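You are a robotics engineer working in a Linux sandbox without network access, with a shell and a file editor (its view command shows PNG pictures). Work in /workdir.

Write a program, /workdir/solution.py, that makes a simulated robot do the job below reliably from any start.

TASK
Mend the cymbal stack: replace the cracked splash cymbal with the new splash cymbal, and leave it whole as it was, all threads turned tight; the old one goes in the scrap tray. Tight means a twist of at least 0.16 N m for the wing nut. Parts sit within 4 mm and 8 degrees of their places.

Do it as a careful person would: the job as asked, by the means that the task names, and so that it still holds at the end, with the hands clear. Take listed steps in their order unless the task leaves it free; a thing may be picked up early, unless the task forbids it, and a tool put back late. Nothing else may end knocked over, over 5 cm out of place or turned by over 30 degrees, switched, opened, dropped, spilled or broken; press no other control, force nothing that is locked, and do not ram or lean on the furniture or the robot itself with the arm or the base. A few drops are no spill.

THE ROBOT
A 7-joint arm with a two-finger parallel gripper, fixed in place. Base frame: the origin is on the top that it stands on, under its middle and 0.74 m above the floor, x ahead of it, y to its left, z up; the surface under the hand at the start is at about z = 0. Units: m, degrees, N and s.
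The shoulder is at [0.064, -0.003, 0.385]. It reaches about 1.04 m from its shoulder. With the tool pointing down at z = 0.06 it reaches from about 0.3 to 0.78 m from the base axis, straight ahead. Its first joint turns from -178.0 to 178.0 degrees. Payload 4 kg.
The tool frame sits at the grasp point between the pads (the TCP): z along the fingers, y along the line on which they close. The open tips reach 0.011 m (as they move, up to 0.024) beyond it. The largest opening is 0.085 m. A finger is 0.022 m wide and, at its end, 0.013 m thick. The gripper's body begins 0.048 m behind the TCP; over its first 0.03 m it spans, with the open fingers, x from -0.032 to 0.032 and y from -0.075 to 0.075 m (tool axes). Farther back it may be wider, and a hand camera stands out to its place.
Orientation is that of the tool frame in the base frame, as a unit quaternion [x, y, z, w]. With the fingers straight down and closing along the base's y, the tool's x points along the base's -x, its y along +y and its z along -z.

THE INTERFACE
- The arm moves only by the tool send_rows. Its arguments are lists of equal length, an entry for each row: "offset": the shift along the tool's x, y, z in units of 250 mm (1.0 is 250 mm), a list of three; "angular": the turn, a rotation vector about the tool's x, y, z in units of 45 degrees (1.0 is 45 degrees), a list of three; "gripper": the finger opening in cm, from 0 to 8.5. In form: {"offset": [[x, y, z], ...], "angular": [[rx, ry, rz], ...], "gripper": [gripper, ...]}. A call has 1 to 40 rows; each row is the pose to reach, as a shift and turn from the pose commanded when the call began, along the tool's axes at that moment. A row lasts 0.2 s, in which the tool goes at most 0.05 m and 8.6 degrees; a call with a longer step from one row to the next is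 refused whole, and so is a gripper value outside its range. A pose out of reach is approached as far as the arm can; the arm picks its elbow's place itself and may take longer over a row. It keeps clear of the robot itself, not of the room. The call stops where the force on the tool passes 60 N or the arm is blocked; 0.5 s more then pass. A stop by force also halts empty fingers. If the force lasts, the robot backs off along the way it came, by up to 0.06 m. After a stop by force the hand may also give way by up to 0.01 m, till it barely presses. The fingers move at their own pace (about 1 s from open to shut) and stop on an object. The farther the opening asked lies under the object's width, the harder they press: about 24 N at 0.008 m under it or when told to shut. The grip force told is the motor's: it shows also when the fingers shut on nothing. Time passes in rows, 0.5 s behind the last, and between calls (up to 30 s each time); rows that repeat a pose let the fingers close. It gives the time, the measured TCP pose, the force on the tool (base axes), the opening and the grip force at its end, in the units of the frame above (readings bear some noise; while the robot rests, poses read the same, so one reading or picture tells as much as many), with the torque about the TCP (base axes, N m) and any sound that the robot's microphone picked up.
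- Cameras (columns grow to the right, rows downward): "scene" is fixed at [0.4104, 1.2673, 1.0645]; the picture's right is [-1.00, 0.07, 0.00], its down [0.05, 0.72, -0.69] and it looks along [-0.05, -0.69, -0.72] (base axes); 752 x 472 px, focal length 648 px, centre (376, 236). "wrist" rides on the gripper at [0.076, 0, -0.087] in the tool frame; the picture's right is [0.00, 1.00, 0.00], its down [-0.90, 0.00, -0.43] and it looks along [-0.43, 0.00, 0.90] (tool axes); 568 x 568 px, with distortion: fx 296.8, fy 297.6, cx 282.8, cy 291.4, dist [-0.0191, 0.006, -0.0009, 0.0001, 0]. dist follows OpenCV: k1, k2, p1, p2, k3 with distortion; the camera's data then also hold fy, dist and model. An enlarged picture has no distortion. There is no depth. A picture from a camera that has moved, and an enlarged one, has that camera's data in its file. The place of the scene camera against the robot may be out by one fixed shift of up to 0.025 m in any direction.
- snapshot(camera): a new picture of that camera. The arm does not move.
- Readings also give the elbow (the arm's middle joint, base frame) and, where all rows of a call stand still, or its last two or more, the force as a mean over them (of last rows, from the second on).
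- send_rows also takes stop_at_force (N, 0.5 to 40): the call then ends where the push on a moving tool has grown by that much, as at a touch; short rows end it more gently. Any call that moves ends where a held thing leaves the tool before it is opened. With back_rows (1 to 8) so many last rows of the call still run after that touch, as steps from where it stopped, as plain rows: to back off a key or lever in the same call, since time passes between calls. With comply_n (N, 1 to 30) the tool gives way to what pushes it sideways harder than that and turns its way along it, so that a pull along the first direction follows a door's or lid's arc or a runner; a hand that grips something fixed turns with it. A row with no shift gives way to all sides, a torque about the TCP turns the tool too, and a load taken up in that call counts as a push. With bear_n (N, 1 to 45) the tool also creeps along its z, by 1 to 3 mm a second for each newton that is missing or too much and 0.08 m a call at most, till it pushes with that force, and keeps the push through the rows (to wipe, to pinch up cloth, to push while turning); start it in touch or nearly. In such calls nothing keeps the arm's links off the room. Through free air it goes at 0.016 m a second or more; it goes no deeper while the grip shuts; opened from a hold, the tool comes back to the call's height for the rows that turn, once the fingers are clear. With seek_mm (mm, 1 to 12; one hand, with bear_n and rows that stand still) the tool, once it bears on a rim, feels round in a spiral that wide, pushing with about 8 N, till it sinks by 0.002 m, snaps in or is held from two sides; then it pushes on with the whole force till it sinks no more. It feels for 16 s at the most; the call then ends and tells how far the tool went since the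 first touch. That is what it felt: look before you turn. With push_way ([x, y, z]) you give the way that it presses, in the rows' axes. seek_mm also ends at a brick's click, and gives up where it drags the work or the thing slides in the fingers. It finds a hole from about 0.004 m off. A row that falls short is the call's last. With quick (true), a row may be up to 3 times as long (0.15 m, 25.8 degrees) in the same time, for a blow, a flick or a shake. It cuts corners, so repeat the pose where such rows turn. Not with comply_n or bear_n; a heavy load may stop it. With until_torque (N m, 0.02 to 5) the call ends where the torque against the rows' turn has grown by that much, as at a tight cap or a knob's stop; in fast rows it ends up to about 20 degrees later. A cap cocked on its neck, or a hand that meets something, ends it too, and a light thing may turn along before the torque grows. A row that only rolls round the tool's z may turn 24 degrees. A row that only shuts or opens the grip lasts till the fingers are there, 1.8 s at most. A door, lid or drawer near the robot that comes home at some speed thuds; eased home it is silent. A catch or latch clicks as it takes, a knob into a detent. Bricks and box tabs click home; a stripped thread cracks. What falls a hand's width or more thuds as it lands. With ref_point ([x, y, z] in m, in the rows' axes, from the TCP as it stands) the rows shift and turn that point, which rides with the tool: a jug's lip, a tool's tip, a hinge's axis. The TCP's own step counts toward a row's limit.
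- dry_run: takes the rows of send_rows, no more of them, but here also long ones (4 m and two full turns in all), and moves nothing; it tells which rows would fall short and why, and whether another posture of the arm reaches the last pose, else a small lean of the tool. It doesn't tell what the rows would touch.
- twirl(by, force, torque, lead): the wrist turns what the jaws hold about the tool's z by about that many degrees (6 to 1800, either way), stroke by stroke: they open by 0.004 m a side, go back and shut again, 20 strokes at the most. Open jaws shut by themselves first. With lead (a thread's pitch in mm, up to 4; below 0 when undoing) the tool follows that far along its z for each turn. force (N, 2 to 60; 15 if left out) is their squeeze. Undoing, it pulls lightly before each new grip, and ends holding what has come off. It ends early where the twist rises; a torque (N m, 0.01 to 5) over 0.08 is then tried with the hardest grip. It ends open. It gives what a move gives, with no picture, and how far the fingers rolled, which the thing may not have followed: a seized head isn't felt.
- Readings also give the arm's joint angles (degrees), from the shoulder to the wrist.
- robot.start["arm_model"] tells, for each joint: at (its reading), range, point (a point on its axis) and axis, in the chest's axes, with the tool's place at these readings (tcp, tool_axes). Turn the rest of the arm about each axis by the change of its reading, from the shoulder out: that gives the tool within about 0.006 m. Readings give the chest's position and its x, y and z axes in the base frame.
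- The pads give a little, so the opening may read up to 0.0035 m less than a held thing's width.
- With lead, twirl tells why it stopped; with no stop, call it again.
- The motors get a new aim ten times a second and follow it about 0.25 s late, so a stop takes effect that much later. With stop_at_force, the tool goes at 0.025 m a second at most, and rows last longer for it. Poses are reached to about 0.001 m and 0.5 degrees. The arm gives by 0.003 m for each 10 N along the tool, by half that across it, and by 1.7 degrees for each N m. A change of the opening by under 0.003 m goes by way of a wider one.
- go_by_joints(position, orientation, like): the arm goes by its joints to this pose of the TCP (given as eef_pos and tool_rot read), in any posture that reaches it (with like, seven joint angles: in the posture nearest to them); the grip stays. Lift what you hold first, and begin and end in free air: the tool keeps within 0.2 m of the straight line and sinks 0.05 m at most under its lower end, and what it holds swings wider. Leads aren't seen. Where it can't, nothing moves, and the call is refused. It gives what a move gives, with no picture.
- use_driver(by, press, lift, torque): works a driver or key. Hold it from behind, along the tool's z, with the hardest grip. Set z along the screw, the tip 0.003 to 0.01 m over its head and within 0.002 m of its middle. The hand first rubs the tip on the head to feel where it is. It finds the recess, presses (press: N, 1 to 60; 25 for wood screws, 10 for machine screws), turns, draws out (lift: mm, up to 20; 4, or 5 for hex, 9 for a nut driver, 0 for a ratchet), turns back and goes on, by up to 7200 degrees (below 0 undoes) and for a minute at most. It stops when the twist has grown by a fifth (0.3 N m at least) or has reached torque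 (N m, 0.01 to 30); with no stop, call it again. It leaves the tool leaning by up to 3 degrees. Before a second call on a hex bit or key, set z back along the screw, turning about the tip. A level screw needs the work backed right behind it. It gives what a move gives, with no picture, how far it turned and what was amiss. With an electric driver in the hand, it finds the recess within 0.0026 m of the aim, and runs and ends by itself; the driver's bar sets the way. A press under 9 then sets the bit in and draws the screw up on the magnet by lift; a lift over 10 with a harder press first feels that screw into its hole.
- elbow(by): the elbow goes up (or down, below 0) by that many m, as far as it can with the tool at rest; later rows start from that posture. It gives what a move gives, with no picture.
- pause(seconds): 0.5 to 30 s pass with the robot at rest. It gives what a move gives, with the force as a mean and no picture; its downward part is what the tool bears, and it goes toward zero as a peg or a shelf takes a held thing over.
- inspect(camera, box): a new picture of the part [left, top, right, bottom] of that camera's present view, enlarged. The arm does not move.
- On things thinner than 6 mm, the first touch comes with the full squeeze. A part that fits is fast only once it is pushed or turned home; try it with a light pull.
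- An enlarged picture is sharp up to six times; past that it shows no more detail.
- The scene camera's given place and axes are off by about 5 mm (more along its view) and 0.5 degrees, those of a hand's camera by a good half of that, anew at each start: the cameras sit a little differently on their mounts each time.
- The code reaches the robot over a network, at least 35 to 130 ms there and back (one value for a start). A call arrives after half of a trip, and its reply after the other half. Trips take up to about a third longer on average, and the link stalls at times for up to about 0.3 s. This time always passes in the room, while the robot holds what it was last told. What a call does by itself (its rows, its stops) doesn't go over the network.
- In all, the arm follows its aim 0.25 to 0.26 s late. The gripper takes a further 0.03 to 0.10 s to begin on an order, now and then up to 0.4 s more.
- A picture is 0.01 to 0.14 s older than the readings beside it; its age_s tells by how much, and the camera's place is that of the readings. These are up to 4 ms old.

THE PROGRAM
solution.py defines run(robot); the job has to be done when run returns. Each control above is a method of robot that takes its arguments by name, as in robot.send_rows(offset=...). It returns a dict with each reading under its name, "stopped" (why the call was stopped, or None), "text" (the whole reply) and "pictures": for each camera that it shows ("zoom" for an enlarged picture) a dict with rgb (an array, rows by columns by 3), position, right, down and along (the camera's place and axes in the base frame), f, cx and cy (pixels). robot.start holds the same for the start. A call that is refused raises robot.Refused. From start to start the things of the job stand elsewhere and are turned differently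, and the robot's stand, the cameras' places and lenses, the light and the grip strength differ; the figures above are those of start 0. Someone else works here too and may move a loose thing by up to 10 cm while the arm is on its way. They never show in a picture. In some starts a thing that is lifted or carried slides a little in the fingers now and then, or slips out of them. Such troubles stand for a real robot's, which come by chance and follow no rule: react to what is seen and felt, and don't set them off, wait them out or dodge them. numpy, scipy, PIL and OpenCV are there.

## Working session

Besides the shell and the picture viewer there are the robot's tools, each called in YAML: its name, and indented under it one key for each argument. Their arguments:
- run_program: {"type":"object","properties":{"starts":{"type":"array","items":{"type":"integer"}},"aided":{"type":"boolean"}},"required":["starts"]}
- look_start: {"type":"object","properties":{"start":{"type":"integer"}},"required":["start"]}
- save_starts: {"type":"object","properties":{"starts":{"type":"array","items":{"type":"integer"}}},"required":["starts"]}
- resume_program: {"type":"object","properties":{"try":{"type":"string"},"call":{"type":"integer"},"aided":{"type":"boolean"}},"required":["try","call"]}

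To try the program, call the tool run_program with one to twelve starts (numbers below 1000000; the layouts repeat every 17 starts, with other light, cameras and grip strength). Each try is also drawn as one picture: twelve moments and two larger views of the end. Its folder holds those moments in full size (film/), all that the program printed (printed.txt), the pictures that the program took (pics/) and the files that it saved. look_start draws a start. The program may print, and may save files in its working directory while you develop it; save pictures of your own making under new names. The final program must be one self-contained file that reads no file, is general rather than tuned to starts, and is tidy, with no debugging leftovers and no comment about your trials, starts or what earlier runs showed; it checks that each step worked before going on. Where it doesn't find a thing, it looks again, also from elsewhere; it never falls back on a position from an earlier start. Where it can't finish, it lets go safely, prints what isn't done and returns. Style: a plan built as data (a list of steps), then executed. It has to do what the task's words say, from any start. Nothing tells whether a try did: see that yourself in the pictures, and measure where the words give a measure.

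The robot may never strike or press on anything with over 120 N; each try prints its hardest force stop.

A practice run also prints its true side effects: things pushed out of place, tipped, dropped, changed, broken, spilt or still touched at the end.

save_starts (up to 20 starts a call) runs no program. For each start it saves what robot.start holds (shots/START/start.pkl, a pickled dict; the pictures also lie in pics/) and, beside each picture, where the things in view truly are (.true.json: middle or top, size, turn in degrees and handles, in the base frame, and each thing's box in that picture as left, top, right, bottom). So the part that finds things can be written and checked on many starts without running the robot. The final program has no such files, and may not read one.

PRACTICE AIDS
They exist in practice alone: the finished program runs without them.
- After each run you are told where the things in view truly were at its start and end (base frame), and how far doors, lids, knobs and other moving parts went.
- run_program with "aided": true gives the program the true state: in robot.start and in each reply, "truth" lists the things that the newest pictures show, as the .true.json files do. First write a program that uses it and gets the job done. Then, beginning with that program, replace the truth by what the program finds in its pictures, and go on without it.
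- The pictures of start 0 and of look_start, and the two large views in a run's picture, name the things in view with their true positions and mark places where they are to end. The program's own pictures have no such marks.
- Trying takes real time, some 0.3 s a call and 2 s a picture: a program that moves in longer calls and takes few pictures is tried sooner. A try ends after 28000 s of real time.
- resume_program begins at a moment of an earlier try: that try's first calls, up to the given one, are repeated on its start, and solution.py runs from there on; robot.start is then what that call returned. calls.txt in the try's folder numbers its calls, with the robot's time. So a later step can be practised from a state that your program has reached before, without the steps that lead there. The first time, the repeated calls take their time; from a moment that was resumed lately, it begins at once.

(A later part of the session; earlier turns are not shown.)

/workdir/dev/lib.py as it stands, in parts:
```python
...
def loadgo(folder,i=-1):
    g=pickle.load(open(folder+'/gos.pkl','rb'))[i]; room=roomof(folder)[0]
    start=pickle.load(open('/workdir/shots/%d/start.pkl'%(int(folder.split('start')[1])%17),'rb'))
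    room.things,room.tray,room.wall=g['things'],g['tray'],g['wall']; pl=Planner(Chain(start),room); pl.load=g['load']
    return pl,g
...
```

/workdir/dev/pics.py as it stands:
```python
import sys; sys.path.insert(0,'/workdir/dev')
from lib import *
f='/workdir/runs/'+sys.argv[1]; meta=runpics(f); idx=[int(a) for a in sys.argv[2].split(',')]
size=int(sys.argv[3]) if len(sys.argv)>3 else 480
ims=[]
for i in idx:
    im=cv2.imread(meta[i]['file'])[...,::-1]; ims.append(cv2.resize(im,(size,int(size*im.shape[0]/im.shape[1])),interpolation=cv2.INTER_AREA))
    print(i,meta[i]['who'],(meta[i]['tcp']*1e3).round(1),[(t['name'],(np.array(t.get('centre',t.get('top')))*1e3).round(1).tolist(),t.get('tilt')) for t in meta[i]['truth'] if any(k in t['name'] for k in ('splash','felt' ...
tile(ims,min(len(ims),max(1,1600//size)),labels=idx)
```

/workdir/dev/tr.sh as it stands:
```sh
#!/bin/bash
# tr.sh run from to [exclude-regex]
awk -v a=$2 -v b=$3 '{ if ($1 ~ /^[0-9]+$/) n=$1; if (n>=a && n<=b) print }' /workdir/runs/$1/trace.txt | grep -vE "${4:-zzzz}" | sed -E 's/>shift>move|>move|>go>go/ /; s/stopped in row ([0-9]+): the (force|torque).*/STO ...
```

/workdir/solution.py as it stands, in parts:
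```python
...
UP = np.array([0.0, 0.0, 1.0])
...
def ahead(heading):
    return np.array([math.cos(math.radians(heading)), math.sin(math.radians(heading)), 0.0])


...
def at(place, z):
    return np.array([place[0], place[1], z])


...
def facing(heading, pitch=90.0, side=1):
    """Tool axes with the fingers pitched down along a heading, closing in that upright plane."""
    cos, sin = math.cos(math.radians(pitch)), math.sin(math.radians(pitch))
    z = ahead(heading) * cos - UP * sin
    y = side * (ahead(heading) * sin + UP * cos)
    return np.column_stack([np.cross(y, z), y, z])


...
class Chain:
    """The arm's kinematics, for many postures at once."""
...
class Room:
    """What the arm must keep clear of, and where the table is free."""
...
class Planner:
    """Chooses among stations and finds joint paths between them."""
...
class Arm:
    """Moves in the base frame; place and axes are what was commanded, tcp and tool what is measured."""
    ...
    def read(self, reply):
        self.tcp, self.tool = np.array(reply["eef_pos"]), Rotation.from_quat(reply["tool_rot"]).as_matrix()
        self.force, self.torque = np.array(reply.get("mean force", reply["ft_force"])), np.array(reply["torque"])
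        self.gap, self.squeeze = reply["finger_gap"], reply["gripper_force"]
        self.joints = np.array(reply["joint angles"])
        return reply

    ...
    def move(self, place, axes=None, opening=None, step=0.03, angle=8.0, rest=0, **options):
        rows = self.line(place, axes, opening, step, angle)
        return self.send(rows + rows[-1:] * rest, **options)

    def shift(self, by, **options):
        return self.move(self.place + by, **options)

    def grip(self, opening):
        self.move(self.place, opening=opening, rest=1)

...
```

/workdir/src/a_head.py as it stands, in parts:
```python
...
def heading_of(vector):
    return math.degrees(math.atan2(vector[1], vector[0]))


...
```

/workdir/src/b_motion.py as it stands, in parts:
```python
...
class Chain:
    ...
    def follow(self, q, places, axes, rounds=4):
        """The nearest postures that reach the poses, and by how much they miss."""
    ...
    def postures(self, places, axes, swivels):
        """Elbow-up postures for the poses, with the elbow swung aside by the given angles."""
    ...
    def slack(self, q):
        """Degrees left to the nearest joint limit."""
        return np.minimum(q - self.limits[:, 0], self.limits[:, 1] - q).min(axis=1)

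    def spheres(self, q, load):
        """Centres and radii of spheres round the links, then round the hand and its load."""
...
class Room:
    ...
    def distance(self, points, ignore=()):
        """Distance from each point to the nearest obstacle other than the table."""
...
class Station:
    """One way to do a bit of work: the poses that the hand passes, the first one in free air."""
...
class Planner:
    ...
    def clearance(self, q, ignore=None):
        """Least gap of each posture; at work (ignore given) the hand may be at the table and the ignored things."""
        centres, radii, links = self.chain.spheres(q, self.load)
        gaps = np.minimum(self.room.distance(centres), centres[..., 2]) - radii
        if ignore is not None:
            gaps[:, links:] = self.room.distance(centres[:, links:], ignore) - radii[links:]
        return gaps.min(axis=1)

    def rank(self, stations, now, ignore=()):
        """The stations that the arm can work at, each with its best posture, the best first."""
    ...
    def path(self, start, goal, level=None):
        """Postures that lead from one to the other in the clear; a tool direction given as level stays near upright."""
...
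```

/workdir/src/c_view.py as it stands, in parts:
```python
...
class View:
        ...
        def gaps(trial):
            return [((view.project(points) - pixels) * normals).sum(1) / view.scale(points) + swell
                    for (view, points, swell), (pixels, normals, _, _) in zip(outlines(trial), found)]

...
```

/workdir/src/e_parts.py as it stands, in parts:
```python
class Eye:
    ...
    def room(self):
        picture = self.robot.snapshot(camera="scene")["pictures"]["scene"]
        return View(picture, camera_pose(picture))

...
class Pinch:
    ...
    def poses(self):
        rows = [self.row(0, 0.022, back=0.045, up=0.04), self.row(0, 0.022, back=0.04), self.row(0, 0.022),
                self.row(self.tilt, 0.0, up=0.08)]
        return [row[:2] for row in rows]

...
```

resume_program:
  try: "024_start60"
  call: 290
  aided: true

```text
start 60: the program ran to its end; ended at 599 s after 55 calls; force stops 0; side effects: stack nut is still touched; picture: runs/025_start60/film.png
truly, at the start (base frame, m): cymbal stand middle [0.361, 0.389, 0.075], turned -135.0 degrees; new splash cymbal middle [0.191, 0.284, 0.074], turned -157.0 degrees; cup chime middle [0.361, 0.389, 0.131], turned -135.0 degrees; cymbal felt middle [0.361, 0.389, 0.129], turned -135.0 degrees; wing nut middle [0.361, 0.389, 0.147], turned -135.0 degrees; cracked splash cymbal middle [0.361, 0.389, 0.101], turned -135.0 degrees; scrap tray top [0.636, 0.474, 0.004], turned -125.0 degrees; cymbal holder middle [0.191, 0.284, 0.046], turned -157.0 degrees; cymbal leaflet middle [0.359, 0.076, 0.133], turned -132.0 degrees
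truly, at the end (base frame, m): cymbal stand middle [0.361, 0.389, 0.075], turned -135.0 degrees; new splash cymbal middle [0.36, 0.389, 0.101], turned -128.0 degrees; cup chime middle [0.36, 0.39, 0.131], turned -139.0 degrees; cymbal felt middle [0.361, 0.389, 0.129], turned -139.0 degrees; wing nut middle [0.362, 0.39, 0.187], turned -31.0 degrees; cracked splash cymbal middle [0.651, 0.47, 0.013], turned -119.0 degrees; scrap tray top [0.636, 0.474, 0.004], turned -125.0 degrees; cymbal holder middle [0.191, 0.284, 0.046], turned -157.0 degrees; cymbal leaflet middle [0.359, 0.076, 0.133], turned -132.0 degrees; scrap tray middle [0.636, 0.474, 0.013], turned -125.0 degrees
side [0.0, -0.0, 0.9] back [0.3, 0.9, 0.7] still [0.4, 0.9, 0.8] down [0.4, 0.2, 1.0] down [0.2, 0.1, 0.6] up [1.4, -0.2, 0.6] 
side [0.5, 0.8, 0.2] back [1.5, 0.9, 0.3] still [0.4, 0.0, 0.3] down [-1.0, -0.4, 0.4] down [0.7, 0.0, 0.2] up [0.4, 0.4, 1.4] 
side [0.7, 1.0, 1.1] back [-0.1, 0.4, 0.6] still [-0.1, 0.4, 0.6] down [-1.2, 0.4, 0.1] down [0.1, 1.3, 0.5] up [0.4, 1.2, 0.2] 
side [1.8, 0.9, 1.6] back [1.0, 1.3, 1.2] still [1.1, 1.1, 1.1] down [-0.2, -0.4, 1.3] down [0.7, -0.6, 1.0] up [0.6, 0.4, 1.2] 
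side [-0.4, 1.0, 1.6] back [-0.9, 1.2, 1.4] still [-0.8, 1.1, 1.5] down [-0.6, -0.2, 0.4] down [0.5, -0.3, 1.0] up [0.4, 0.8, 1.3] 
side [1.1, -0.4, 1.1] back [0.2, -0.2, 1.4] still [0.2, -0.2, 1.3] down [0.6, 0.8, 0.1] down [0.4, -0.2, -0.7] up [0.3, 0.8, 0.1] 
down [-0.6, -0.2, 1.2] down [-0.3, -0.3, 0.7] up [-0.5, 0.7, 1.0] 
down [-0.3, -0.2, 0.4] down [-0.2, 0.0, 1.2] up [-0.2, 1.0, 0.7] 
down [0.2, -0.6, -0.3] down [0.4, 0.5, 0.5] up [0.4, 0.4, -0.3] 
down [0.1, -0.1, 1.2] down [0.2, 1.0, 0.8] up [1.2, 1.7, 0.8] 
down [1.1, 0.1, 0.9] down [0.2, 0.4, 1.5] up [0.5, 0.3, 0.9] 
down [0.6, 0.8, -0.3] down [0.5, 0.8, 0.4] up [0.7, 1.0, 0.1]
```

```bash
cd /workdir; cat src/[a-y]_*.py > solution.py; cat >> solution.py <<'E'

def run(robot):
    arm = Arm(robot, Planner(Chain(robot.start), Room()))
    P = np.array([0.3612, 0.3885, 0.181])
    for k, (r, h) in enumerate([(1, 0), (1, 120), (1.5, 240), (2, 60), (2, 180), (2.5, 300), (3, 20), (1.2, 90)]):
        arm.move(P + r * 1e-3 * ahead(h))
        done = arm.shift(-0.008 * UP, step=0.001, stop_at_force=3)
        print(r, h, done, np.round(arm.tcp * 1e3, 1), end=' ')
        if not done:
            t = arm.read(robot.pause(seconds=0.5))['time']
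            o = robot.send_rows(offset=[[0, 0, 0]] * 3, angular=[[0, 0, 0]] * 3, gripper=[0] * 3, bear_n=4, seek_mm=4)
            arm.read(o); arm.place, arm.axes = arm.tcp, arm.tool
            print(np.round(arm.tcp * 1e3, 1), arm.force, arm.gap, round(o['time'] - t), o['stopped'], [l for l in o['text'].split('\n') if ':' not in l[:16]])
        arm.move(at(arm.place, 0.181), facing(60), step=0.003)
E
```

```text
(no output)
```

resume_program:
  try: "024_start60"
  call: 290
  aided: true

```text
start 60: the program ran to its end; ended at 595 s after 34 calls; force stops 0; side effects: stack nut is still touched; picture: runs/026_start60/film.png
truly, at the start (base frame, m): cymbal stand middle [0.361, 0.389, 0.075], turned -135.0 degrees; new splash cymbal middle [0.191, 0.284, 0.074], turned -157.0 degrees; cup chime middle [0.361, 0.389, 0.131], turned -135.0 degrees; cymbal felt middle [0.361, 0.389, 0.129], turned -135.0 degrees; wing nut middle [0.361, 0.389, 0.147], turned -135.0 degrees; cracked splash cymbal middle [0.361, 0.389, 0.101], turned -135.0 degrees; scrap tray top [0.636, 0.474, 0.004], turned -125.0 degrees; cymbal holder middle [0.191, 0.284, 0.046], turned -157.0 degrees; cymbal leaflet middle [0.359, 0.076, 0.133], turned -132.0 degrees
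truly, at the end (base frame, m): cymbal stand middle [0.361, 0.389, 0.075], turned -135.0 degrees; new splash cymbal middle [0.36, 0.389, 0.101], turned -129.0 degrees; cup chime middle [0.36, 0.39, 0.131], turned -138.0 degrees; cymbal felt middle [0.361, 0.389, 0.129], turned -138.0 degrees; wing nut middle [0.362, 0.389, 0.166], turned -31.0 degrees; cracked splash cymbal middle [0.651, 0.47, 0.013], turned -119.0 degrees; scrap tray top [0.636, 0.474, 0.004], turned -125.0 degrees; cymbal holder middle [0.191, 0.284, 0.046], turned -157.0 degrees; cymbal leaflet middle [0.359, 0.076, 0.133], turned -132.0 degrees; scrap tray middle [0.636, 0.474, 0.013], turned -125.0 degrees
1 0 False [361.9 388.8 176.3] [360.3 388.8 170.1] [ 0.33 -0.53  2.68] 0.0221 4 stopped in row 3: it sank and bears again, or is held from two sides; the commanded pose is now the measured one ["joints allow a turn about the tool's z of: [330.0, -130.0]", 'the tool went since the first touch: [-0.002, -0.0004, -0.0065]', 'stopped in row 3: it sank and bears again, or is held from two sides; the commanded pose is now the measured one']
1 120 True [360.3 389.4 173.6] 1.5 240 False [360.7 386.7 176.5] [361.  388.6 170. ] [-0.78  0.03  2.55] 0.0221 4 stopped in row 3: it sank and bears again, or is held from two sides; the commanded pose is now the measured one ["joints allow a turn about the tool's z of: [330.0, -130.0]", 'the tool went since the first touch: [0.0001, 0.0017, -0.0064]', 'stopped in row 3: it sank and bears again, or is held from two sides; the commanded pose is now the measured one']
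2 60 False [361.7 390.8 176.7] [360.9 388.9 170.3] [-1.73 -1.34  2.79] 0.0221 4 stopped in row 3: it sank and bears again, or is held from two sides; the commanded pose is now the measured one ["joints allow a turn about the tool's z of: [330.0, -130.0]", 'the tool went since the first touch: [-0.0006, -0.0009, -0.0058]', 'stopped in row 3: it sank and bears again, or is held from two sides; the commanded pose is now the measured one']
2 180 True [360.1 388.6 173.6] 2.5 300 False [362.  386.2 177. ] [361.1 388.6 170.5] [-0.87 -0.25  2.86] 0.0221 5 stopped in row 3: it sank and bears again, or is held from two sides; the commanded pose is now the measured one ["joints allow a turn about the tool's z of: [330.0, -130.0]", 'the tool went since the first touch: [0.0, 0.0023, -0.0064]', 'stopped in row 3: it sank and bears again, or is held from two sides; the commanded pose is now the measured one']
3 20 False [363.7 390.  177.1] [360.7 388.7 170.5] [0.19 0.   3.21] 0.0221 7 stopped in row 3: it sank and bears again, or is held from two sides; the commanded pose is now the measured one ["joints allow a turn about the tool's z of: [330.0, -130.0]", 'the tool went since the first touch: [-0.0029, -0.0014, -0.0064]', 'stopped in row 3: it sank and bears again, or is held from two sides; the commanded pose is now the measured one']
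1.2 90 True [361.4 389.3 173.6]
```

```bash
cd /workdir; n=$(grep -B1 "fingers missed" runs/024_start57/trace.txt | head -1 | cut -d' ' -f1); dev/tr.sh 024_start57 $((n-18)) $((n+14)) | sed 's/attempt>//' | cut -c1-130; grep -E "PIC" runs/024_start57/trace.txt | tail -9 | sed -E 's/ \[.*PIC/ PIC/; s/, /,/g'
```

```text
214 435 stack>seat>centre [422.8,-290.2,111.0] h65 F[0.5,0.7,-1.3] T0.05 g2.0/25 STOP8
215 436 stack>seat>settle [423.8,-291.3,111.9] h65 F[-0.5,-0.1,-1.4] T0.01 g2.0/26 
216 436 stack>seat>sink [423.0,-291.1,105.9] h65 F[0.0,0.3,-1.6] T0.03 g2.0/26 
217 439 stack>seat>sink [423.2,-291.3,100.9] h64 F[0.3,-0.1,0.0] T0.01 g2.0/25 STOP8
218 442 stack>leave_rim [439.0,-254.4,96.8] h68 F[0.2,1.4,0.4] T-0.04 g21.9/0 
219 444 stack>leave_rim [438.4,-254.2,143.0] h69 F[-0.3,-0.3,-0.3] T0.01 g21.9/0 
220 445 take_knob>locate>look_down [437.7,-253.7,260.3] h69 F[-0.2,0.5,-0.1] T-0.02 g21.9/0 q[5,69,3,89,63,101,-70] dq0 
221 448 take_knob>locate>look_down [297.4,-323.3,196.3] h171 F[0.0,0.6,0.5] T0.0 g21.9/0 q[-29,52,1,89,32,79,-79] dq0 
222 450 take_knob>locate>look_down [292.8,-442.3,251.8] h120 F[0.0,-0.3,-0.1] T-0.02 g21.9/0 q[-60,34,3,89,-2,57,-86] dq3 
 go cost 0.2 of 12 cpu 0.1
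223 450 take_knob>locate>look_down>look [292.8,-442.3,251.8] h120 F[0.0,-0.3,-0.1] T-0.02 g21.9/0 PIC18
 spot r19 [263.5,-459.6,0.0] 0.93 0.0
224 452 take_knob [292.8,-442.2,251.7] h120 F[0.1,-0.2,-0.3] T0.01 g51.8/0 
225 456 take_knob [264.4,-459.6,89.9] h180 F[-0.1,-0.5,0.7] T0.0 g51.8/0 q[-66,50,0,95,0,35,-24] dq0 
 go cost 1.2 of 12 cpu 0.1
226 456 take_knob>confirm>look [264.4,-459.6,89.9] h180 F[-0.1,-0.5,0.7] T0.0 g51.8/0 PIC19
227 457 take_knob [263.5,-458.8,54.6] h180 F[-0.3,0.2,0.3] T0.0 g51.8/0 
228 459 take_knob [263.8,-459.7,25.0] h180 F[0.0,-0.5,-0.2] T0.03 g51.8/0 
229 460 take_knob>settle [263.8,-460.0,25.0] h180 F[-0.2,-1.1,-0.7] T0.01 g51.8/0 
230 462 take_knob>shut_on>grip [263.8,-460.0,25.0] h180 F[-0.1,-0.0,-0.1] T-0.02 g30.0/0 
231 463 take_knob>shut_on>grip [263.8,-460.0,24.9] h180 F[-0.2,-0.1,0.0] T0.03 g62.0/0 
232 464 take_knob>shut_on [262.7,-460.0,75.4] h180 F[0.3,0.6,0.2] T0.01 g62.0/0 
 TROUBLE ('the fingers missed the middle felt',)
233 469 take_knob>locate>look_down [292.3,-440.6,251.8] h120 F[0.3,-0.2,0.8] T0.02 g62.0/0 q[-60,34,3,90,-2,56,-86] dq3 
 go cost 0.2 of 12 cpu 0.1
234 469 take_knob>locate>look_down>look [292.3,-440.6,251.8] h120 F[0.3,-0.2,0.8] T0.02 g62.0/0 PIC20
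 spot r19 [253.7,-450.5,0.0] 0.01 0.0
 spot r19 [199.7,-477.5,0.0] 0.90 0.0
235 470 take_knob [292.4,-440.6,251.5] h120 F[0.4,0.2,0.1] T0.06 g51.7/0 
 TROUBLE ('no clear way for the arm',)
236 474 take_knob>locate>look_down [229.7,-493.8,251.8] h60 F[-0.4,0.0,1.1] T0.04 g51.7/0 q[-72,37,-2,84,1,59,-140] dq2 
 go cost 0.2 of 12 cpu 0.1
237 474 take_knob>locate>look_down>look [229.7,-493.8,251.8] h60 F[-0.4,0.0,1.1] T0.04 g51.7/0 PIC21
 spot r19 [198.3,-477.8,0.0] 0.90 0.0
238 475 take_knob [229.7,-493.8,251.8] h60 F[-0.3,0.1,-0.2] T0.02 g51.7/0 
 TROUBLE ('no clear way for the arm',)
239 476 take_knob>locate>look_down [228.8,-493.7,251.8] h60 F[1.1,-0.1,-0.1] T0.0 g51.7/0 q[-71,37,1,84,0,59,-138] dq1 
 go cost 0.1 of 12 cpu 0.0
240 476 take_knob>locate>look_down>look [228.8,-493.7,251.8] h60 F[1.1,-0.1,-0.1] T0.0 g51.7/0 PIC22
 spot r19 [198.5,-477.9,0.0] 0.89 0.0
241 478 take_knob [228.8,-493.8,251.7] h60 F[-0.1,0.5,-0.0] T-0.03 g51.7/0 
 TROUBLE ('no clear way for the arm',)
242 479 take_knob>locate>look_down [228.6,-493.9,251.8] h60 F[0.4,0.2,-0.2] T-0.02 g51.7/0 q[-72,37,-2,84,1,59,-140] dq2 
 go cost 0.1 of 12 cpu 0.1
243 479 take_knob>locate>look_down>look [228.6,-493.9,251.8] h60 F[0.4,0.2,-0.2] T-0.02 g51.7/0 PIC23
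 spot r19 [198.7,-477.9,0.0] 0.90 0.0
244 480 take_knob [228.8,-493.7,251.8] h60 F[0.2,0.1,-0.3] T0.01 g51.7/0 
 TROUBLE ('no clear way for the arm',)
245 481 let_go [228.8,-493.7,251.8] h60 F[0.0,0.5,0.0] T-0.02 g51.7/0 
165 366 attempt>take_dish>confirm>look PIC15 new[211,-232,74]/0 felt[263,-460,6]/0 chime[565,-409,10]/0 felt[564,-410,8]/0 nut[264,-537,12]/0 cracked[484,-604,13]/0 
175 383 attempt>stack>look PIC16 felt[389,-361,101]/0 new[384,-364,183]/7 felt[263,-460,6]/0 chime[565,-409,10]/0 felt[564,-410,8]/0 nut[264,-537,12]/0 cracked[484,-604,13]/0 
176 383 attempt>stack>thread>sh>sight_hold>look PIC17 felt[389,-361,101]/0 new[384,-364,183]/7 felt[263,-460,6]/0 chime[565,-409,10]/0 felt[564,-410,8]/0 nut[264,-537,12]/0 cracked[484,-604,13]/0 
223 450 attempt>take_knob>locate>look_down>look PIC18 felt[389,-361,101]/0 new[388,-361,101]/0 felt[263,-460,6]/0 chime[565,-409,10]/0 felt[564,-410,8]/0 nut[264,-537,12]/0 cracked[484,-604,13]/0 
226 456 attempt>take_knob>confirm>look PIC19 felt[389,-361,101]/0 new[388,-361,101]/0 felt[263,-460,6]/0 chime[565,-409,10]/0 felt[564,-410,8]/0 nut[264,-537,12]/0 cracked[484,-604,13]/0 
234 469 attempt>take_knob>locate>look_down>look PIC20 felt[389,-361,101]/0 new[388,-361,101]/0 felt[199,-478,6]/0 chime[565,-409,10]/0 felt[564,-410,8]/0 nut[264,-537,12]/0 cracked[484,-604,13]/0 
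237 474 attempt>take_knob>locate>look_down>look PIC21 felt[389,-361,101]/0 new[388,-361,101]/0 felt[199,-478,6]/0 chime[565,-409,10]/0 felt[564,-410,8]/0 nut[264,-537,12]/0 cracked[484,-604,13]/0 
240 476 attempt>take_knob>locate>look_down>look PIC22 felt[389,-361,101]/0 new[388,-361,101]/0 felt[199,-478,6]/0 chime[565,-409,10]/0 felt[564,-410,8]/0 nut[264,-537,12]/0 cracked[484,-604,13]/0 
243 479 attempt>take_knob>locate>look_down>look PIC23 felt[389,-361,101]/0 new[388,-361,101]/0 felt[199,-478,6]/0 chime[565,-409,10]/0 felt[564,-410,8]/0 nut[264,-537,12]/0 cracked[484,-604,13]/0 
```

```bash
cd /workdir; cat dev/t27.py dev/t29.py; python3 dev/t29.py 024_start57; cp v/m.png v/m1.png; python3 dev/pics.py 024_start57 20,21 500 > /dev/null; python3 - <<'E'
import cv2,numpy as np
a=cv2.imread('/workdir/v/m1.png'); b=cv2.imread('/workdir/v/m.png'); print(a.shape,b.shape)
a=cv2.resize(a,(int(a.shape[1]*500/a.shape[0]),500)); cv2.imwrite('/workdir/v/m.png',np.hstack([a,b]))
E
```

```text
import sys; sys.path.insert(0,'/workdir/dev')
from lib import *
pl,g=loadgo('/workdir/runs/022_start32',-1)
print(len(g['stations']),g['k'],g['a'],g['things'].keys())
sts=[Station(p,None,c) for p,c in g['stations']]
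r=pl.rank(sts,g['joints'],g['k'].get('ignore',()))
print(len(r),g['joints'])
for s in r[:10]: print(round(s.cost,1),s.posture.round(0),s.poses[0][0],pl.path(g['joints'],s.posture) is not None)
print(pl.clearance(g['joints'][None]))
room,vs,(cells,table,floor,chart),rod=roomof('/workdir/runs/022_start32')
im=np.zeros((*table.shape,3)); im[table]=(90,110,100); im[floor]=(100,50,0); im[chart]=(220,220,180)
for s in sts:
    p=(s.poses[1][0][:2]-cells[0,0])/Room.CELL; im[int(p[1]),int(p[0])]=(255,0,0)
tile([cv2.resize(x,(600,600),interpolation=0)[::-1] for x in [im]+[v.overhead(cells,0)[0] for v in vs]],3)
import sys; sys.path.insert(0,'/workdir/dev')
from lib import *
ims=[];lab=[]
for f in sys.argv[1:]:
    room,vs,(cells,table,floor,chart),rod=roomof('/workdir/runs/'+f)
    im=np.zeros((*table.shape,3)); im[table]=(90,110,100); im[floor]=(100,50,0); im[chart]=(220,220,180)
    if room.wall is not None: im[np.abs(cells@room.wall[0]-room.wall[1])<0.004]=(255,0,0)
    print(f,room.wall, None if room.wall is None else room.wall[1]-rod[:2]@room.wall[0])
    ims+=[cv2.resize(x,(500,500),interpolation=0)[::-1] for x in [im]+[v.overhead(cells,0)[0]*v.overhead(cells,0)[1][...,None] for v in vs[-2:]]]
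tile(ims,3)
024_start57 (array([-0.71, -0.71]), np.float64(0.3368656705572691)) 0.3570889244992059
(500, 1500, 3) (500, 1000, 3)
```

View /workdir/v/m.png

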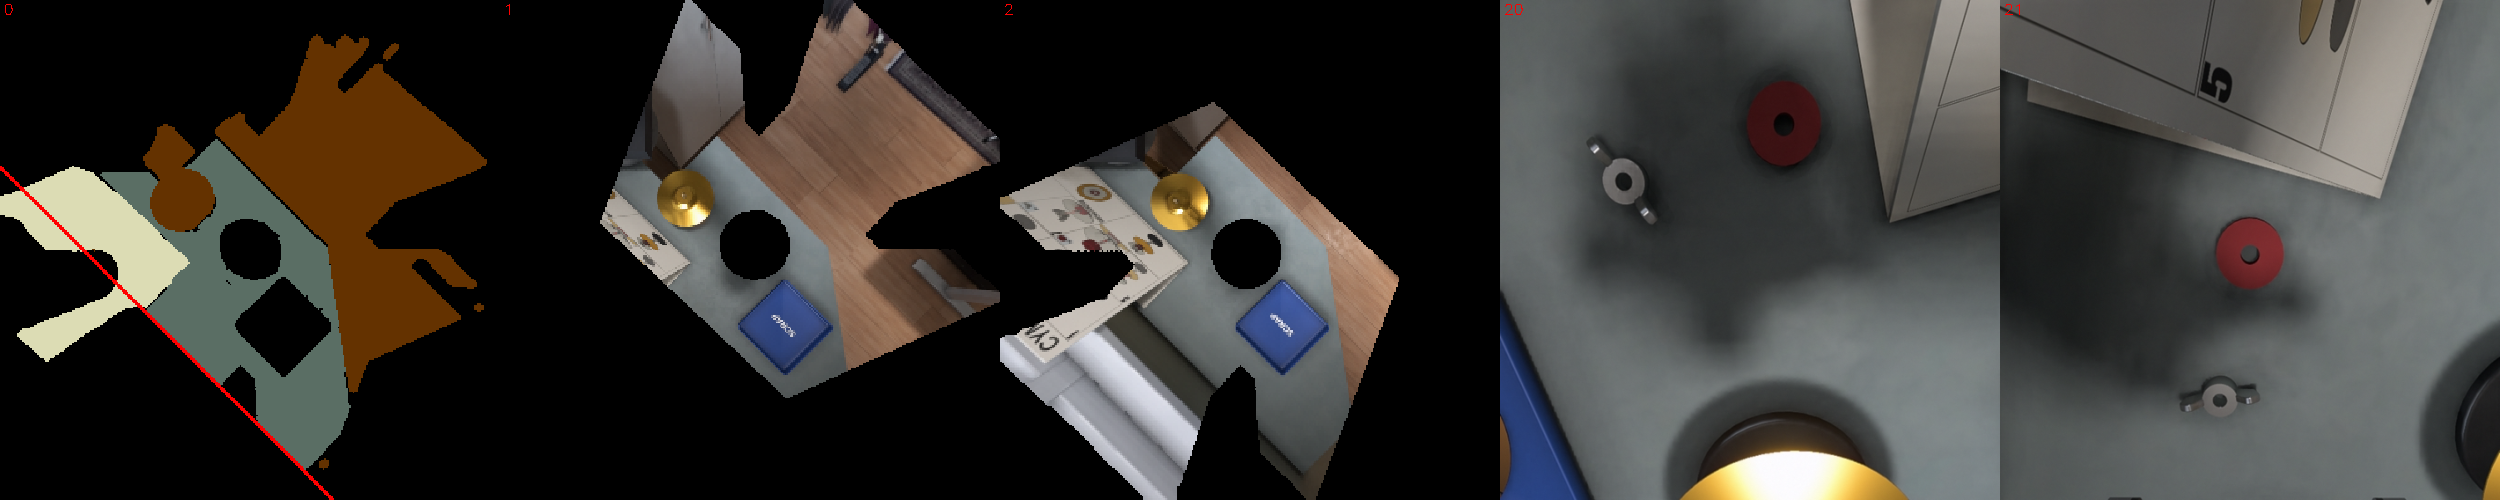

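```bash
cd /workdir; cat > dev/t33.py <<'E'
import sys,glob,json,numpy as np
for f in sorted(glob.glob('/workdir/runs/'+sys.argv[1])):
    try: M=json.load(open(f+'/meta.json'))
    except Exception: continue
    last={}; out=[]
    for m in M:
        for t in m['truth']:
            n=t['name']; c=np.array(t.get('centre',t.get('top')))
            if 'felt' in n:
                if abs(c[2]-0.006)>0.0012: continue
            elif any(k in n for k in('chime','nut')):
                if c[2]>0.02: continue
            elif 'new' in n:
                if abs(c[2]-0.074)>0.002: continue
            elif 'cracked' in n and c[2]>0.02: continue
            n+=str('top' in t)
            if n in last and np.linalg.norm(c-last[n])>0.004: out.append(f"{n} {np.round((c-last[n])*1e3)} @{m['n']} {m['who'][8:40]}")
            last[n]=c
    if out: print(f[-11:],out)
E
python3 dev/t33.py '0[12]*'; ls runs | wc -l; ls runs | cut -c1-3 | uniq -c | tr '\n' ' '
```

```text
021_start17 ['folded teal t-shirtFalse [  8.  -1. -20.] @381 take_knob>confirm>look', 'low blockFalse [-49. -49.   0.] @381 take_knob>confirm>look', 'folded teal t-shirtFalse [-8.  1. 20.] @386 inhand>look', 'folded teal t-shirtFalse [  8.  -1. -20.] @386 inhand>look', 'low blockFalse [49. 49.  0.] @386 inhand>look', 'low blockFalse [-49. -49.   0.] @386 inhand>look', 'folded teal t-shirtFalse [-8.  1. 20.] @387 inhand>look', 'folded teal t-shirtFalse [  8.  -1. -20.] @387 inhand>look', 'low blockFalse [49. 49.  0.] @387 inhand>look', 'low blockFalse [-49. -49.   0.] @387 inhand>look']
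021_start18 ['scrap trayTrue [ 8. 24.  0.] @150 take_dish>locate>look_down>look']
021_start26 ['scrap trayTrue [-4.  1.  0.] @156 take_dish>locate>look_down>look', 'scrap trayFalse [-4.  1.  0.] @170 apped>inhand>look']
021_start27 ['cup chimeFalse [4. 0. 0.] @155 take_dish>locate>look_down>look', 'scrap trayTrue [42. 18.  0.] @155 take_dish>locate>look_down>look', 'scrap trayFalse [42. 18.  0.] @159 take_dish>confirm>look']
021_start28 ['folded teal t-shirtFalse [ -1.  -8. -20.] @191 take_knob>confirm>look', 'folded teal t-shirtFalse [ 1.  8. 20.] @196 inhand>look', 'folded teal t-shirtFalse [ -1.  -8. -20.] @196 inhand>look', 'folded teal t-shirtFalse [ 1.  8. 20.] @197 inhand>look', 'folded teal t-shirtFalse [ -1.  -8. -20.] @197 inhand>look', 'folded teal t-shirtFalse [ 1.  8. 20.] @244 take_knob>confirm>look', 'folded teal t-shirtFalse [ -1.  -8. -20.] @244 take_knob>confirm>look', 'folded teal t-shirtFalse [ 1.  8. 20.] @249 inhand>look', 'folded teal t-shirtFalse [ -1.  -8. -20.] @249 inhand>look', 'folded teal t-shirtFalse [ 1.  8. 20.] @250 inhand>look', 'folded teal t-shirtFalse [ -1.  -8. -20.] @250 inhand>look']
021_start30 ['scrap trayTrue [-14.   5.   0.] @149 take_dish>locate>look_down>look']
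022_start33 ['folded teal t-shirtFalse [  8.  -1. -20.] @151 scrap>look', 'folded teal t-shirtFalse [-8.  1. 20.] @156 check_tray>look', 'folded teal t-shirtFalse [  8.  -1. -20.] @156 check_tray>look', 'folded teal t-shirtFalse [-8.  1. 20.] @197 take_knob>confirm>look', 'folded teal t-shirtFalse [  8.  -1. -20.] @197 take_knob>confirm>look', 'folded teal t-shirtFalse [-8.  1. 20.] @333 take_knob>confirm>look', 'folded teal t-shirtFalse [  8.  -1. -20.] @333 take_knob>confirm>look']
022_start37 ['folded teal t-shirtFalse [  8.   0. -20.] @148 scrap>look', 'folded teal t-shirtFalse [-8.  0. 20.] @153 check_tray>look', 'folded teal t-shirtFalse [  8.   0. -20.] @153 check_tray>look', 'folded teal t-shirtFalse [-8.  0. 20.] @182 take_knob>confirm>look', 'folded teal t-shirtFalse [  8.   0. -20.] @182 take_knob>confirm>look', 'folded teal t-shirtFalse [-8.  0. 20.] @243 take_knob>confirm>look', 'folded teal t-shirtFalse [  8.   0. -20.] @243 take_knob>confirm>look']
023_start35 ['folded teal t-shirtFalse [ -1.  -8. -20.] @155 scrap>look', 'folded teal t-shirtFalse [ 1.  8. 20.] @160 check_tray>look', 'folded teal t-shirtFalse [ -1.  -8. -20.] @160 check_tray>look', 'folded teal t-shirtFalse [ 1.  8. 20.] @192 take_knob>confirm>look', 'folded teal t-shirtFalse [ -1.  -8. -20.] @192 take_knob>confirm>look', 'folded teal t-shirtFalse [ 1.  8. 20.] @244 take_knob>confirm>look', 'folded teal t-shirtFalse [ -1.  -8. -20.] @244 take_knob>confirm>look']
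023_start41 ['folded teal t-shirtFalse [  0.  -8. -20.] @153 scrap>look', 'folded teal t-shirtFalse [ 0.  8. 20.] @158 check_tray>look', 'folded teal t-shirtFalse [  0.  -8. -20.] @158 check_tray>look', 'folded teal t-shirtFalse [ 0.  8. 20.] @197 take_knob>confirm>look', 'folded teal t-shirtFalse [  0.  -8. -20.] @197 take_knob>confirm>look', 'folded teal t-shirtFalse [ 0.  8. 20.] @254 take_knob>confirm>look', 'folded teal t-shirtFalse [  0.  -8. -20.] @254 take_knob>confirm>look', 'low blockFalse [-49.  48.   0.] @254 take_knob>confirm>look']
023_start46 ['folded teal t-shirtFalse [  9.   0. -20.] @156 scrap>look', 'folded teal t-shirtFalse [-9.  0. 20.] @161 check_tray>look', 'folded teal t-shirtFalse [  9.   0. -20.] @161 check_tray>look', 'folded teal t-shirtFalse [-9.  0. 20.] @199 take_knob>confirm>look', 'folded teal t-shirtFalse [  9.   0. -20.] @199 take_knob>confirm>look', 'folded teal t-shirtFalse [-9.  0. 20.] @258 take_knob>confirm>look', 'folded teal t-shirtFalse [  9.   0. -20.] @258 take_knob>confirm>look', 'short blockFalse [49. 49.  0.] @258 take_knob>confirm>look']
023_start49 ['cup chimeFalse [-8.  1.  0.] @255 take_dish>locate>look_down>look']
024_start55 ['short blockFalse [49. 48.  0.] @266 take_knob>confirm>look']
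024_start57 ['cymbal feltFalse [-64. -18.   0.] @234 take_knob>locate>look_down>look']
024_start58 ['folded teal t-shirtFalse [  0.  -8. -20.] @156 scrap>look', 'folded teal t-shirtFalse [ 0.  8. 20.] @161 check_tray>look', 'folded teal t-shirtFalse [  0.  -8. -20.] @161 check_tray>look', 'folded teal t-shirtFalse [ 0.  8. 20.] @196 take_knob>confirm>look', 'folded teal t-shirtFalse [  0.  -8. -20.] @196 take_knob>confirm>look', 'folded teal t-shirtFalse [ 0.  8. 20.] @263 take_knob>confirm>look', 'folded teal t-shirtFalse [  0.  -8. -20.] @263 take_knob>confirm>look']
024_start60 ['folded teal t-shirtFalse [  8.   0. -20.] @161 scrap>look', 'folded teal t-shirtFalse [-8.  0. 20.] @166 check_tray>look', 'folded teal t-shirtFalse [  8.   0. -20.] @166 check_tray>look', 'folded teal t-shirtFalse [-8.  0. 20.] @217 take_knob>confirm>look', 'folded teal t-shirtFalse [  8.   0. -20.] @217 take_knob>confirm>look', 'folded teal t-shirtFalse [-8.  0. 20.] @278 take_knob>confirm>look', 'folded teal t-shirtFalse [  8.   0. -20.] @278 take_knob>confirm>look']
024_start62 ['folded teal t-shirtFalse [ -1.  -8. -20.] @150 scrap>look', 'folded teal t-shirtFalse [ 1.  8. 20.] @155 check_tray>look', 'folded teal t-shirtFalse [ -1.  -8. -20.] @155 check_tray>look', 'folded teal t-shirtFalse [ 1.  8. 20.] @188 take_knob>confirm>look', 'folded teal t-shirtFalse [ -1.  -8. -20.] @188 take_knob>confirm>look', 'folded teal t-shirtFalse [ 1.  8. 20.] @245 take_knob>confirm>look', 'folded teal t-shirtFalse [ -1.  -8. -20.] @245 take_knob>confirm>look']
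79
      1 002       1 003       1 004       1 005       1 006       1 007       1 008       1 009       1 010       1 011       1 012       1 013       1 014       1 015       1 016      12 017       5 018       4 019       2 020      12 021       3 022      12 023      12 024       1 025       1 026 
```

```bash
cd /workdir; python3 - <<'E'
import json
print(json.dumps(json.load(open('/workdir/shots/6/pics/000_scene.true.json')))[:2500])
E
python3 dev/t29.py 024_start61; cp v/m.png v/m1.png
```

```text
{"time_s": 0.0, "things": [{"name": "cymbal stand", "centre": [0.389, -0.361, 0.075], "size": [0.12, 0.12, 0.15], "yaw": 135.0, "tilt": 0, "foot_top_z": [0.0, 0.15], "box": [337, 237, 382, 296]}, {"name": "new splash cymbal", "centre": [0.211, -0.232, 0.074], "size": [0.152, 0.152, 0.017], "yaw": 107.0, "tilt": 0, "foot_top_z": [0.065, 0.082], "box": [366, 200, 420, 233]}, {"name": "cup chime", "centre": [0.389, -0.361, 0.131], "size": [0.108, 0.108, 0.02], "yaw": 135.0, "tilt": 0, "foot_top_z": [0.121, 0.141], "box": [337, 227, 379, 255]}, {"name": "cymbal felt", "centre": [0.389, -0.361, 0.129], "size": [0.038, 0.036, 0.012], "yaw": 135.0, "tilt": 0, "foot_top_z": [0.123, 0.135], "box": [351, 239, 366, 251]}, {"name": "wing nut", "centre": [0.389, -0.361, 0.147], "size": [0.05, 0.022, 0.023], "yaw": 135.0, "tilt": 0, "foot_top_z": [0.136, 0.159], "box": [352, 231, 364, 245]}, {"name": "cracked splash cymbal", "centre": [0.389, -0.361, 0.101], "size": [0.152, 0.152, 0.017], "yaw": 135.0, "tilt": 0, "foot_top_z": [0.092, 0.109], "box": [329, 241, 388, 275]}, {"name": "scrap tray", "top": [0.488, -0.587, 0.004], "size": [0.19, 0.19], "yaw": 135.0}, {"name": "cymbal holder", "centre": [0.211, -0.232, 0.046], "size": [0.1, 0.1, 0.091], "yaw": 107.0, "tilt": 0, "foot_top_z":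 [0.0, 0.091], "box": [376, 208, 410, 245]}]}
024_start61 (array([-1.  , -0.02]), np.float64(0.22987550844879007)) 0.35745122807276847
```

View /workdir/runs/024_start61/film.png

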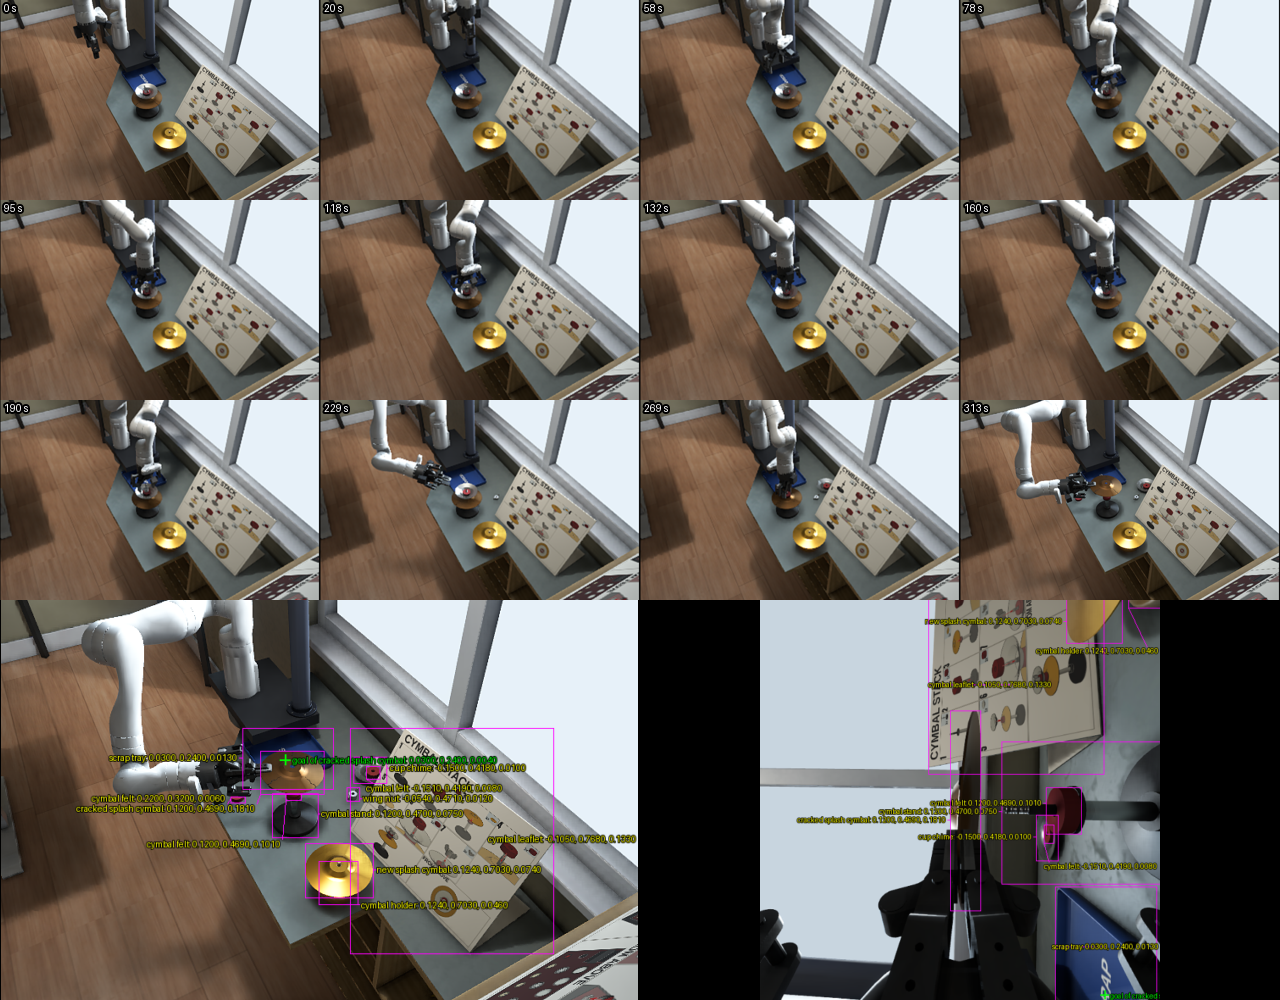

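```bash
cd /workdir; cat > dev/t27.py <<'E'
import sys; sys.path.insert(0,'/workdir/dev')
from lib import *
f='/workdir/runs/'+sys.argv[1]
pl,g=loadgo(f,int(sys.argv[2]))
print(len(g['stations']),g['k'],g['a'],g['tray'],{k:v[0][0] for k,v in g['things'].items()})
sts=[Station(p,i,c) for i,(p,c) in enumerate(g['stations'])]
r=pl.rank(sts,g['joints'],g['k'].get('ignore',()))
print(len(r),g['joints'],pl.clearance(g['joints'][None]))
for s in r[:10]: print(round(s.cost,1),s.posture.round(0),s.poses[0][0],heading_of(s.poses[0][1][:,2]),pl.clearance(s.posture[None]),pl.path(g['joints'],s.posture) is not None)
E
python3 dev/t27.py 024_start61 -2; for r in 023_start44; do python3 - <<E
import pickle
G=pickle.load(open('/workdir/runs/$r/gos.pkl','rb'))
print([(i,g['k']) for i,g in enumerate(G) if 'tray' in g['k'].get('ignore',())])
E
done; grep -A1 -B3 "scrap>look" runs/023_start44/trace.txt | cut -c1-200
```

```text
224 {'ignore': ('tray',)} () (array([0.03, 0.24]), 0) {'stack': array([0.12, 0.47]), 'new splash': array([0.12, 0.7 ]), 'holder': array([0.12, 0.7 ]), 'wing nut': array([-0.05,  0.47]), 'chime': array([-0.15,  0.42]), 'middle felt': array([0.22, 0.32])}
0 [ 33.9  79.   -4.6  84.3 -61.7  97.2  73.2] [0.02]
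[(11, {'ignore': ('tray',)})]
156 309 attempt>scrap>go>go [188.9, 451.7, 259.7] h167 F[0.2, 0.7, -1.3] T-0.02 g1.8/32 q[27, 77, -27, 75, -44, 95, 50] dq0 
157 311 attempt>scrap>go>go [107.0, 339.7, 140.7] h20 F[0.1, 0.3, -1.5] T0.01 g1.8/32 q[54, 73, 2, 80, -33, 97, 76] dq1 
   go cost 9.0 of 224 cpu 2.2
158 311 attempt>scrap>look [107.0, 339.7, 140.7] h20 F[0.1, 0.3, -1.5] T0.01 g1.8/32 PIC12 new[124, 703, 74]/0 felt[-129, 370, 6]/0 chime[223, 345, 10]/0 felt[222, 346, 8]/0 nut[-55, 445, 12]/0 cracke
159 315 attempt>scrap>lay>move [79.1, 298.7, 83.0] h20 F[-0.3, -1.2, -2.6] T0.01 g1.8/32 
```

```bash
cd /workdir; cat > dev/t34.py <<'E'
import sys; sys.path.insert(0,'/workdir/dev')
from lib import *
for run,i in (('024_start61',-2),('023_start44',11)):
    pl,g=loadgo('/workdir/runs/'+run,i)
    print(run,g['tray'],pl.load[-1], 'side',[np.sign(p[0][1][2,1]) for p,c in g['stations']][0])
    res=[]
    for p,c in g['stations']:
        best=None
        for sw in pl.SWIVELS:
            q,miss=pl.chain.postures(np.array([p[0][0]]),np.array([p[0][1]]),np.array([sw])); worst=(9,0,0); sl=99; ms=miss[0]
            for k,(pp,ax) in enumerate(p):
                q,m=pl.chain.follow(q,pp[None],ax[None],8); ms=max(ms,m[0]); sl=min(sl,pl.chain.slack(q)[0])
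                ce,ra,links=pl.chain.spheres(q,pl.load); gaps=np.minimum(pl.room.distance(ce),ce[...,2])-ra
                if k: gaps[:,links:]=pl.room.distance(ce[:,links:],('tray',))-ra[links:]
                if gaps.min()<worst[0]: worst=(round(gaps.min()*1e3,1)/1e3,k,int(gaps.argmin()),ce[0,gaps.argmin()].round(3))
            if ms<0.002 and sl>0 and (best is None or worst[0]>best[0]): best=(*worst,round(sl),sw,round(heading_of(p[0][1][:,2])),c)
        if best: res.append(best)
    for r in sorted(res,key=lambda r:-r[0])[:8]: print(r)
E
python3 dev/t34.py
```

```text
024_start61 (array([0.03, 0.24]), 0) [ 0.   -0.    0.07  0.02] side -1.0
(np.float64(-0.0048), 2, 39, array([0.08, 0.2 , 0.07]), 19, 0, -150, np.float64(1.5))
(np.float64(-0.0048), 2, 39, array([0.09, 0.21, 0.07]), 13, 0, -140, np.float64(1.5))
(np.float64(-0.004900000000000001), 2, 40, array([0.08, 0.22, 0.07]), 20, 0, -160, np.float64(3.166666666666667))
(np.float64(-0.0064), 1, 20, array([0.12, 0.43, 0.11]), 14, 0, -150, np.float64(3.166666666666667))
(np.float64(-0.0089), 1, 20, array([0.09, 0.44, 0.11]), 7, 0, -140, np.float64(3.166666666666667))
(np.float64(-0.009699999999999999), 3, 40, array([0.07, 0.21, 0.07]), 25, 0, -160, np.float64(1.5))
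(np.float64(-0.0105), 5, 37, array([0.11, 0.2 , 0.07]), 26, 0, -170, np.float64(3.166666666666667))
(np.float64(-0.0146), 2, 40, array([0.07, 0.21, 0.08]), 25, 0, -170, np.float64(1.5))
023_start44 (array([0.03, 0.24]), 0) [ 0.   -0.    0.07  0.02] side -1.0
(np.float64(-0.0024), 3, 41, array([0.08, 0.22, 0.07]), 21, 0, -160, np.float64(3.166666666666667))
(np.float64(-0.0044), 0, 20, array([0.14, 0.47, 0.17]), 14, 0, -150, np.float64(3.166666666666667))
(np.float64(-0.0067), 2, 40, array([0.08, 0.22, 0.07]), 13, 0, -140, np.float64(1.5))
(np.float64(-0.0083), 2, 40, array([0.08, 0.21, 0.07]), 19, 0, -150, np.float64(1.5))
(np.float64(-0.0083), 1, 22, array([0.16, 0.46, 0.11]), 8, 0, -140, np.float64(3.166666666666667))
(np.float64(-0.0085), 5, 38, array([0.12, 0.19, 0.08]), 26, 0, -170, np.float64(3.166666666666667))
(np.float64(-0.0086), 2, 52, array([0.05, 0.22, 0.07]), 26, 0, -160, np.float64(1.5))
(np.float64(-0.0125), 3, 41, array([0.07, 0.21, 0.08]), 25, 0, -170, np.float64(1.5))
```

```bash
cd /workdir; grep -E "check_tray.*PIC" runs/024_start62/trace.txt | cut -c1-330; cat src/[a-y]_*.py > solution.py; cat >> solution.py <<'E'

def run(robot):
    arm = Arm(robot, Planner(Chain(robot.start), Room()))
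    def truth():
        o = robot.snapshot(camera='wrist')
        return {t['name'] + str(round(t['centre'][2] * 1e3) if 'felt' in t['name'] else ''): (np.array(t['centre']), t['tilt']) for t in o['truth'] if 'centre' in t}
    def go(p, h):
        arm.go([Station([(p, facing(x))]) for x in h])
    T = truth(); c = T['cracked splash cymbal'][0]
    arm.shift(0.1 * UP)
    go(at(c, 0.2), range(0, 360, 30))
    for op, sh in ((0.06, 0.0), (0.052, 0.036)):
        c = truth()['cracked splash cymbal'][0]
        arm.move(at(c, 0.06), opening=op, rest=2)
        arm.move(at(c, 0.03), step=0.002, stop_at_force=3); print('touch', arm.tcp, end=' ')
        arm.shift(0.001 * UP)
        arm.grip(sh); print(arm.gap, arm.squeeze, arm.force, end=' ')
        try: arm.shift(0.03 * UP, step=0.004)
        except Trouble as e: print(e)
        print(arm.gap, arm.squeeze, truth()['cracked splash cymbal'])
        arm.shift(-0.03 * UP, step=0.004, stop_at_force=3); arm.grip(0.07); arm.shift(0.05 * UP)
    arm.move(at(c, 0.3), opening=0.0)
    T = truth(); print(T.keys())
    for name, by in (('cracked splash cymbal', np.array([0.015, 0, 0])), ('cup chime', np.array([0.0, 0.05, 0])), ('cymbal felt6', np.array([0.0, 0.04, 0]))):
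        if name not in T: continue
        c = T[name][0]; go(at(c, 0.25), range(0, 360, 30)); arm.move(at(c, 0.06))
        arm.move(at(c, 0.02), step=0.003, stop_at_force=3); print('touch', arm.tcp, end=' ')
        arm.shift(by, step=0.004, bear_n=4); print(arm.force, end=' ')
        arm.move(at(arm.tcp, 0.25)); t = truth(); print(name, t[name][0] - c, t[name][1], [v for k, v in t.items() if 'felt' in k])
E
```

```text
155 356 attempt>check_tray>look [431.8, -513.9, 140.9] h-100 F[0.0, -0.6, -1.4] T0.02 g29.6/0 PIC13 new[184, -219, 74]/0 felt[218, -610, 6]/0 chime[496, -432, 10]/0 felt[495, -433, 8]/0 nut[243, -536, 12]/0 cracked[411, -648, 13]/0 
```

resume_program:
  try: "024_start62"
  call: 155
  aided: true

```text
start 62: the program crashed; ended at 355 s after 2 calls; force stops 0; side effects: none; picture: runs/027_start62/film.png
truly, at the start (base frame, m): cymbal stand middle [0.318, -0.36, 0.075], turned 135.0 degrees; new splash cymbal middle [0.184, -0.219, 0.074], turned 137.0 degrees; cup chime middle [0.318, -0.361, 0.131], turned 135.0 degrees; cymbal felt middle [0.318, -0.361, 0.129], turned 135.0 degrees; wing nut middle [0.318, -0.36, 0.147], turned 135.0 degrees; cracked splash cymbal middle [0.318, -0.36, 0.101], turned 135.0 degrees; scrap tray top [0.41, -0.632, 0.004], turned 140.0 degrees
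truly, at the end (base frame, m): cymbal stand middle [0.318, -0.36, 0.075], turned 135.0 degrees; cymbal felt middle [0.318, -0.36, 0.101], turned 135.0 degrees; new splash cymbal middle [0.184, -0.219, 0.074], turned 137.0 degrees; cymbal felt middle [0.218, -0.611, 0.006], turned -16.0 degrees; cup chime middle [0.494, -0.433, 0.01], turned 150.0 degrees; cymbal felt middle [0.494, -0.434, 0.008], turned 150.0 degrees; wing nut middle [0.243, -0.536, 0.012], turned 68.0 degrees; cracked splash cymbal middle [0.41, -0.648, 0.013], turned 159.0 degrees; scrap tray top [0.41, -0.632, 0.004], turned 140.0 degrees; scrap tray middle [0.41, -0.632, 0.013], turned 140.0 degrees; cymbal holder middle [0.184, -0.219, 0.046], turned 137.0 degrees
Traceback (most recent call last):
  File "solution.py", line 1610, in run
    go(at(c, 0.2), range(0, 360, 30))
    ~~^^^^^^^^^^^^^^^^^^^^^^^^^^^^^^^
  File "solution.py", line 1607, in go
    arm.go([Station([(p, facing(x))]) for x in h])
    ~~~~~~^^^^^^^^^^^^^^^^^^^^^^^^^^^^^^^^^^^^^^^^
  File "solution.py", line 391, in go
    raise Trouble("no clear way for the arm")
<run_path>.Trouble: no clear way for the arm
```

```bash
cd /workdir; grep -HE "check_tray.*PIC" runs/02[34]*/trace.txt | sed -E 's/runs.//; s/.trace.txt//; s/ attempt.*PIC[0-9]+//; s/, /,/g' | python3 -c "
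import sys,re,math
for l in sys.stdin:
    m=re.search(r'cracked\[(-?\d+),(-?\d+)',l); r=math.hypot(*map(int,m.groups()))
    if r<720: print(round(r),l.strip())"
```

```text
245 023_start44:163 325 new[124,703,74]/0 felt[-129,370,6]/0 chime[223,345,10]/0 felt[222,346,8]/0 nut[-55,445,12]/0 cracked[14,245,13]/0
```

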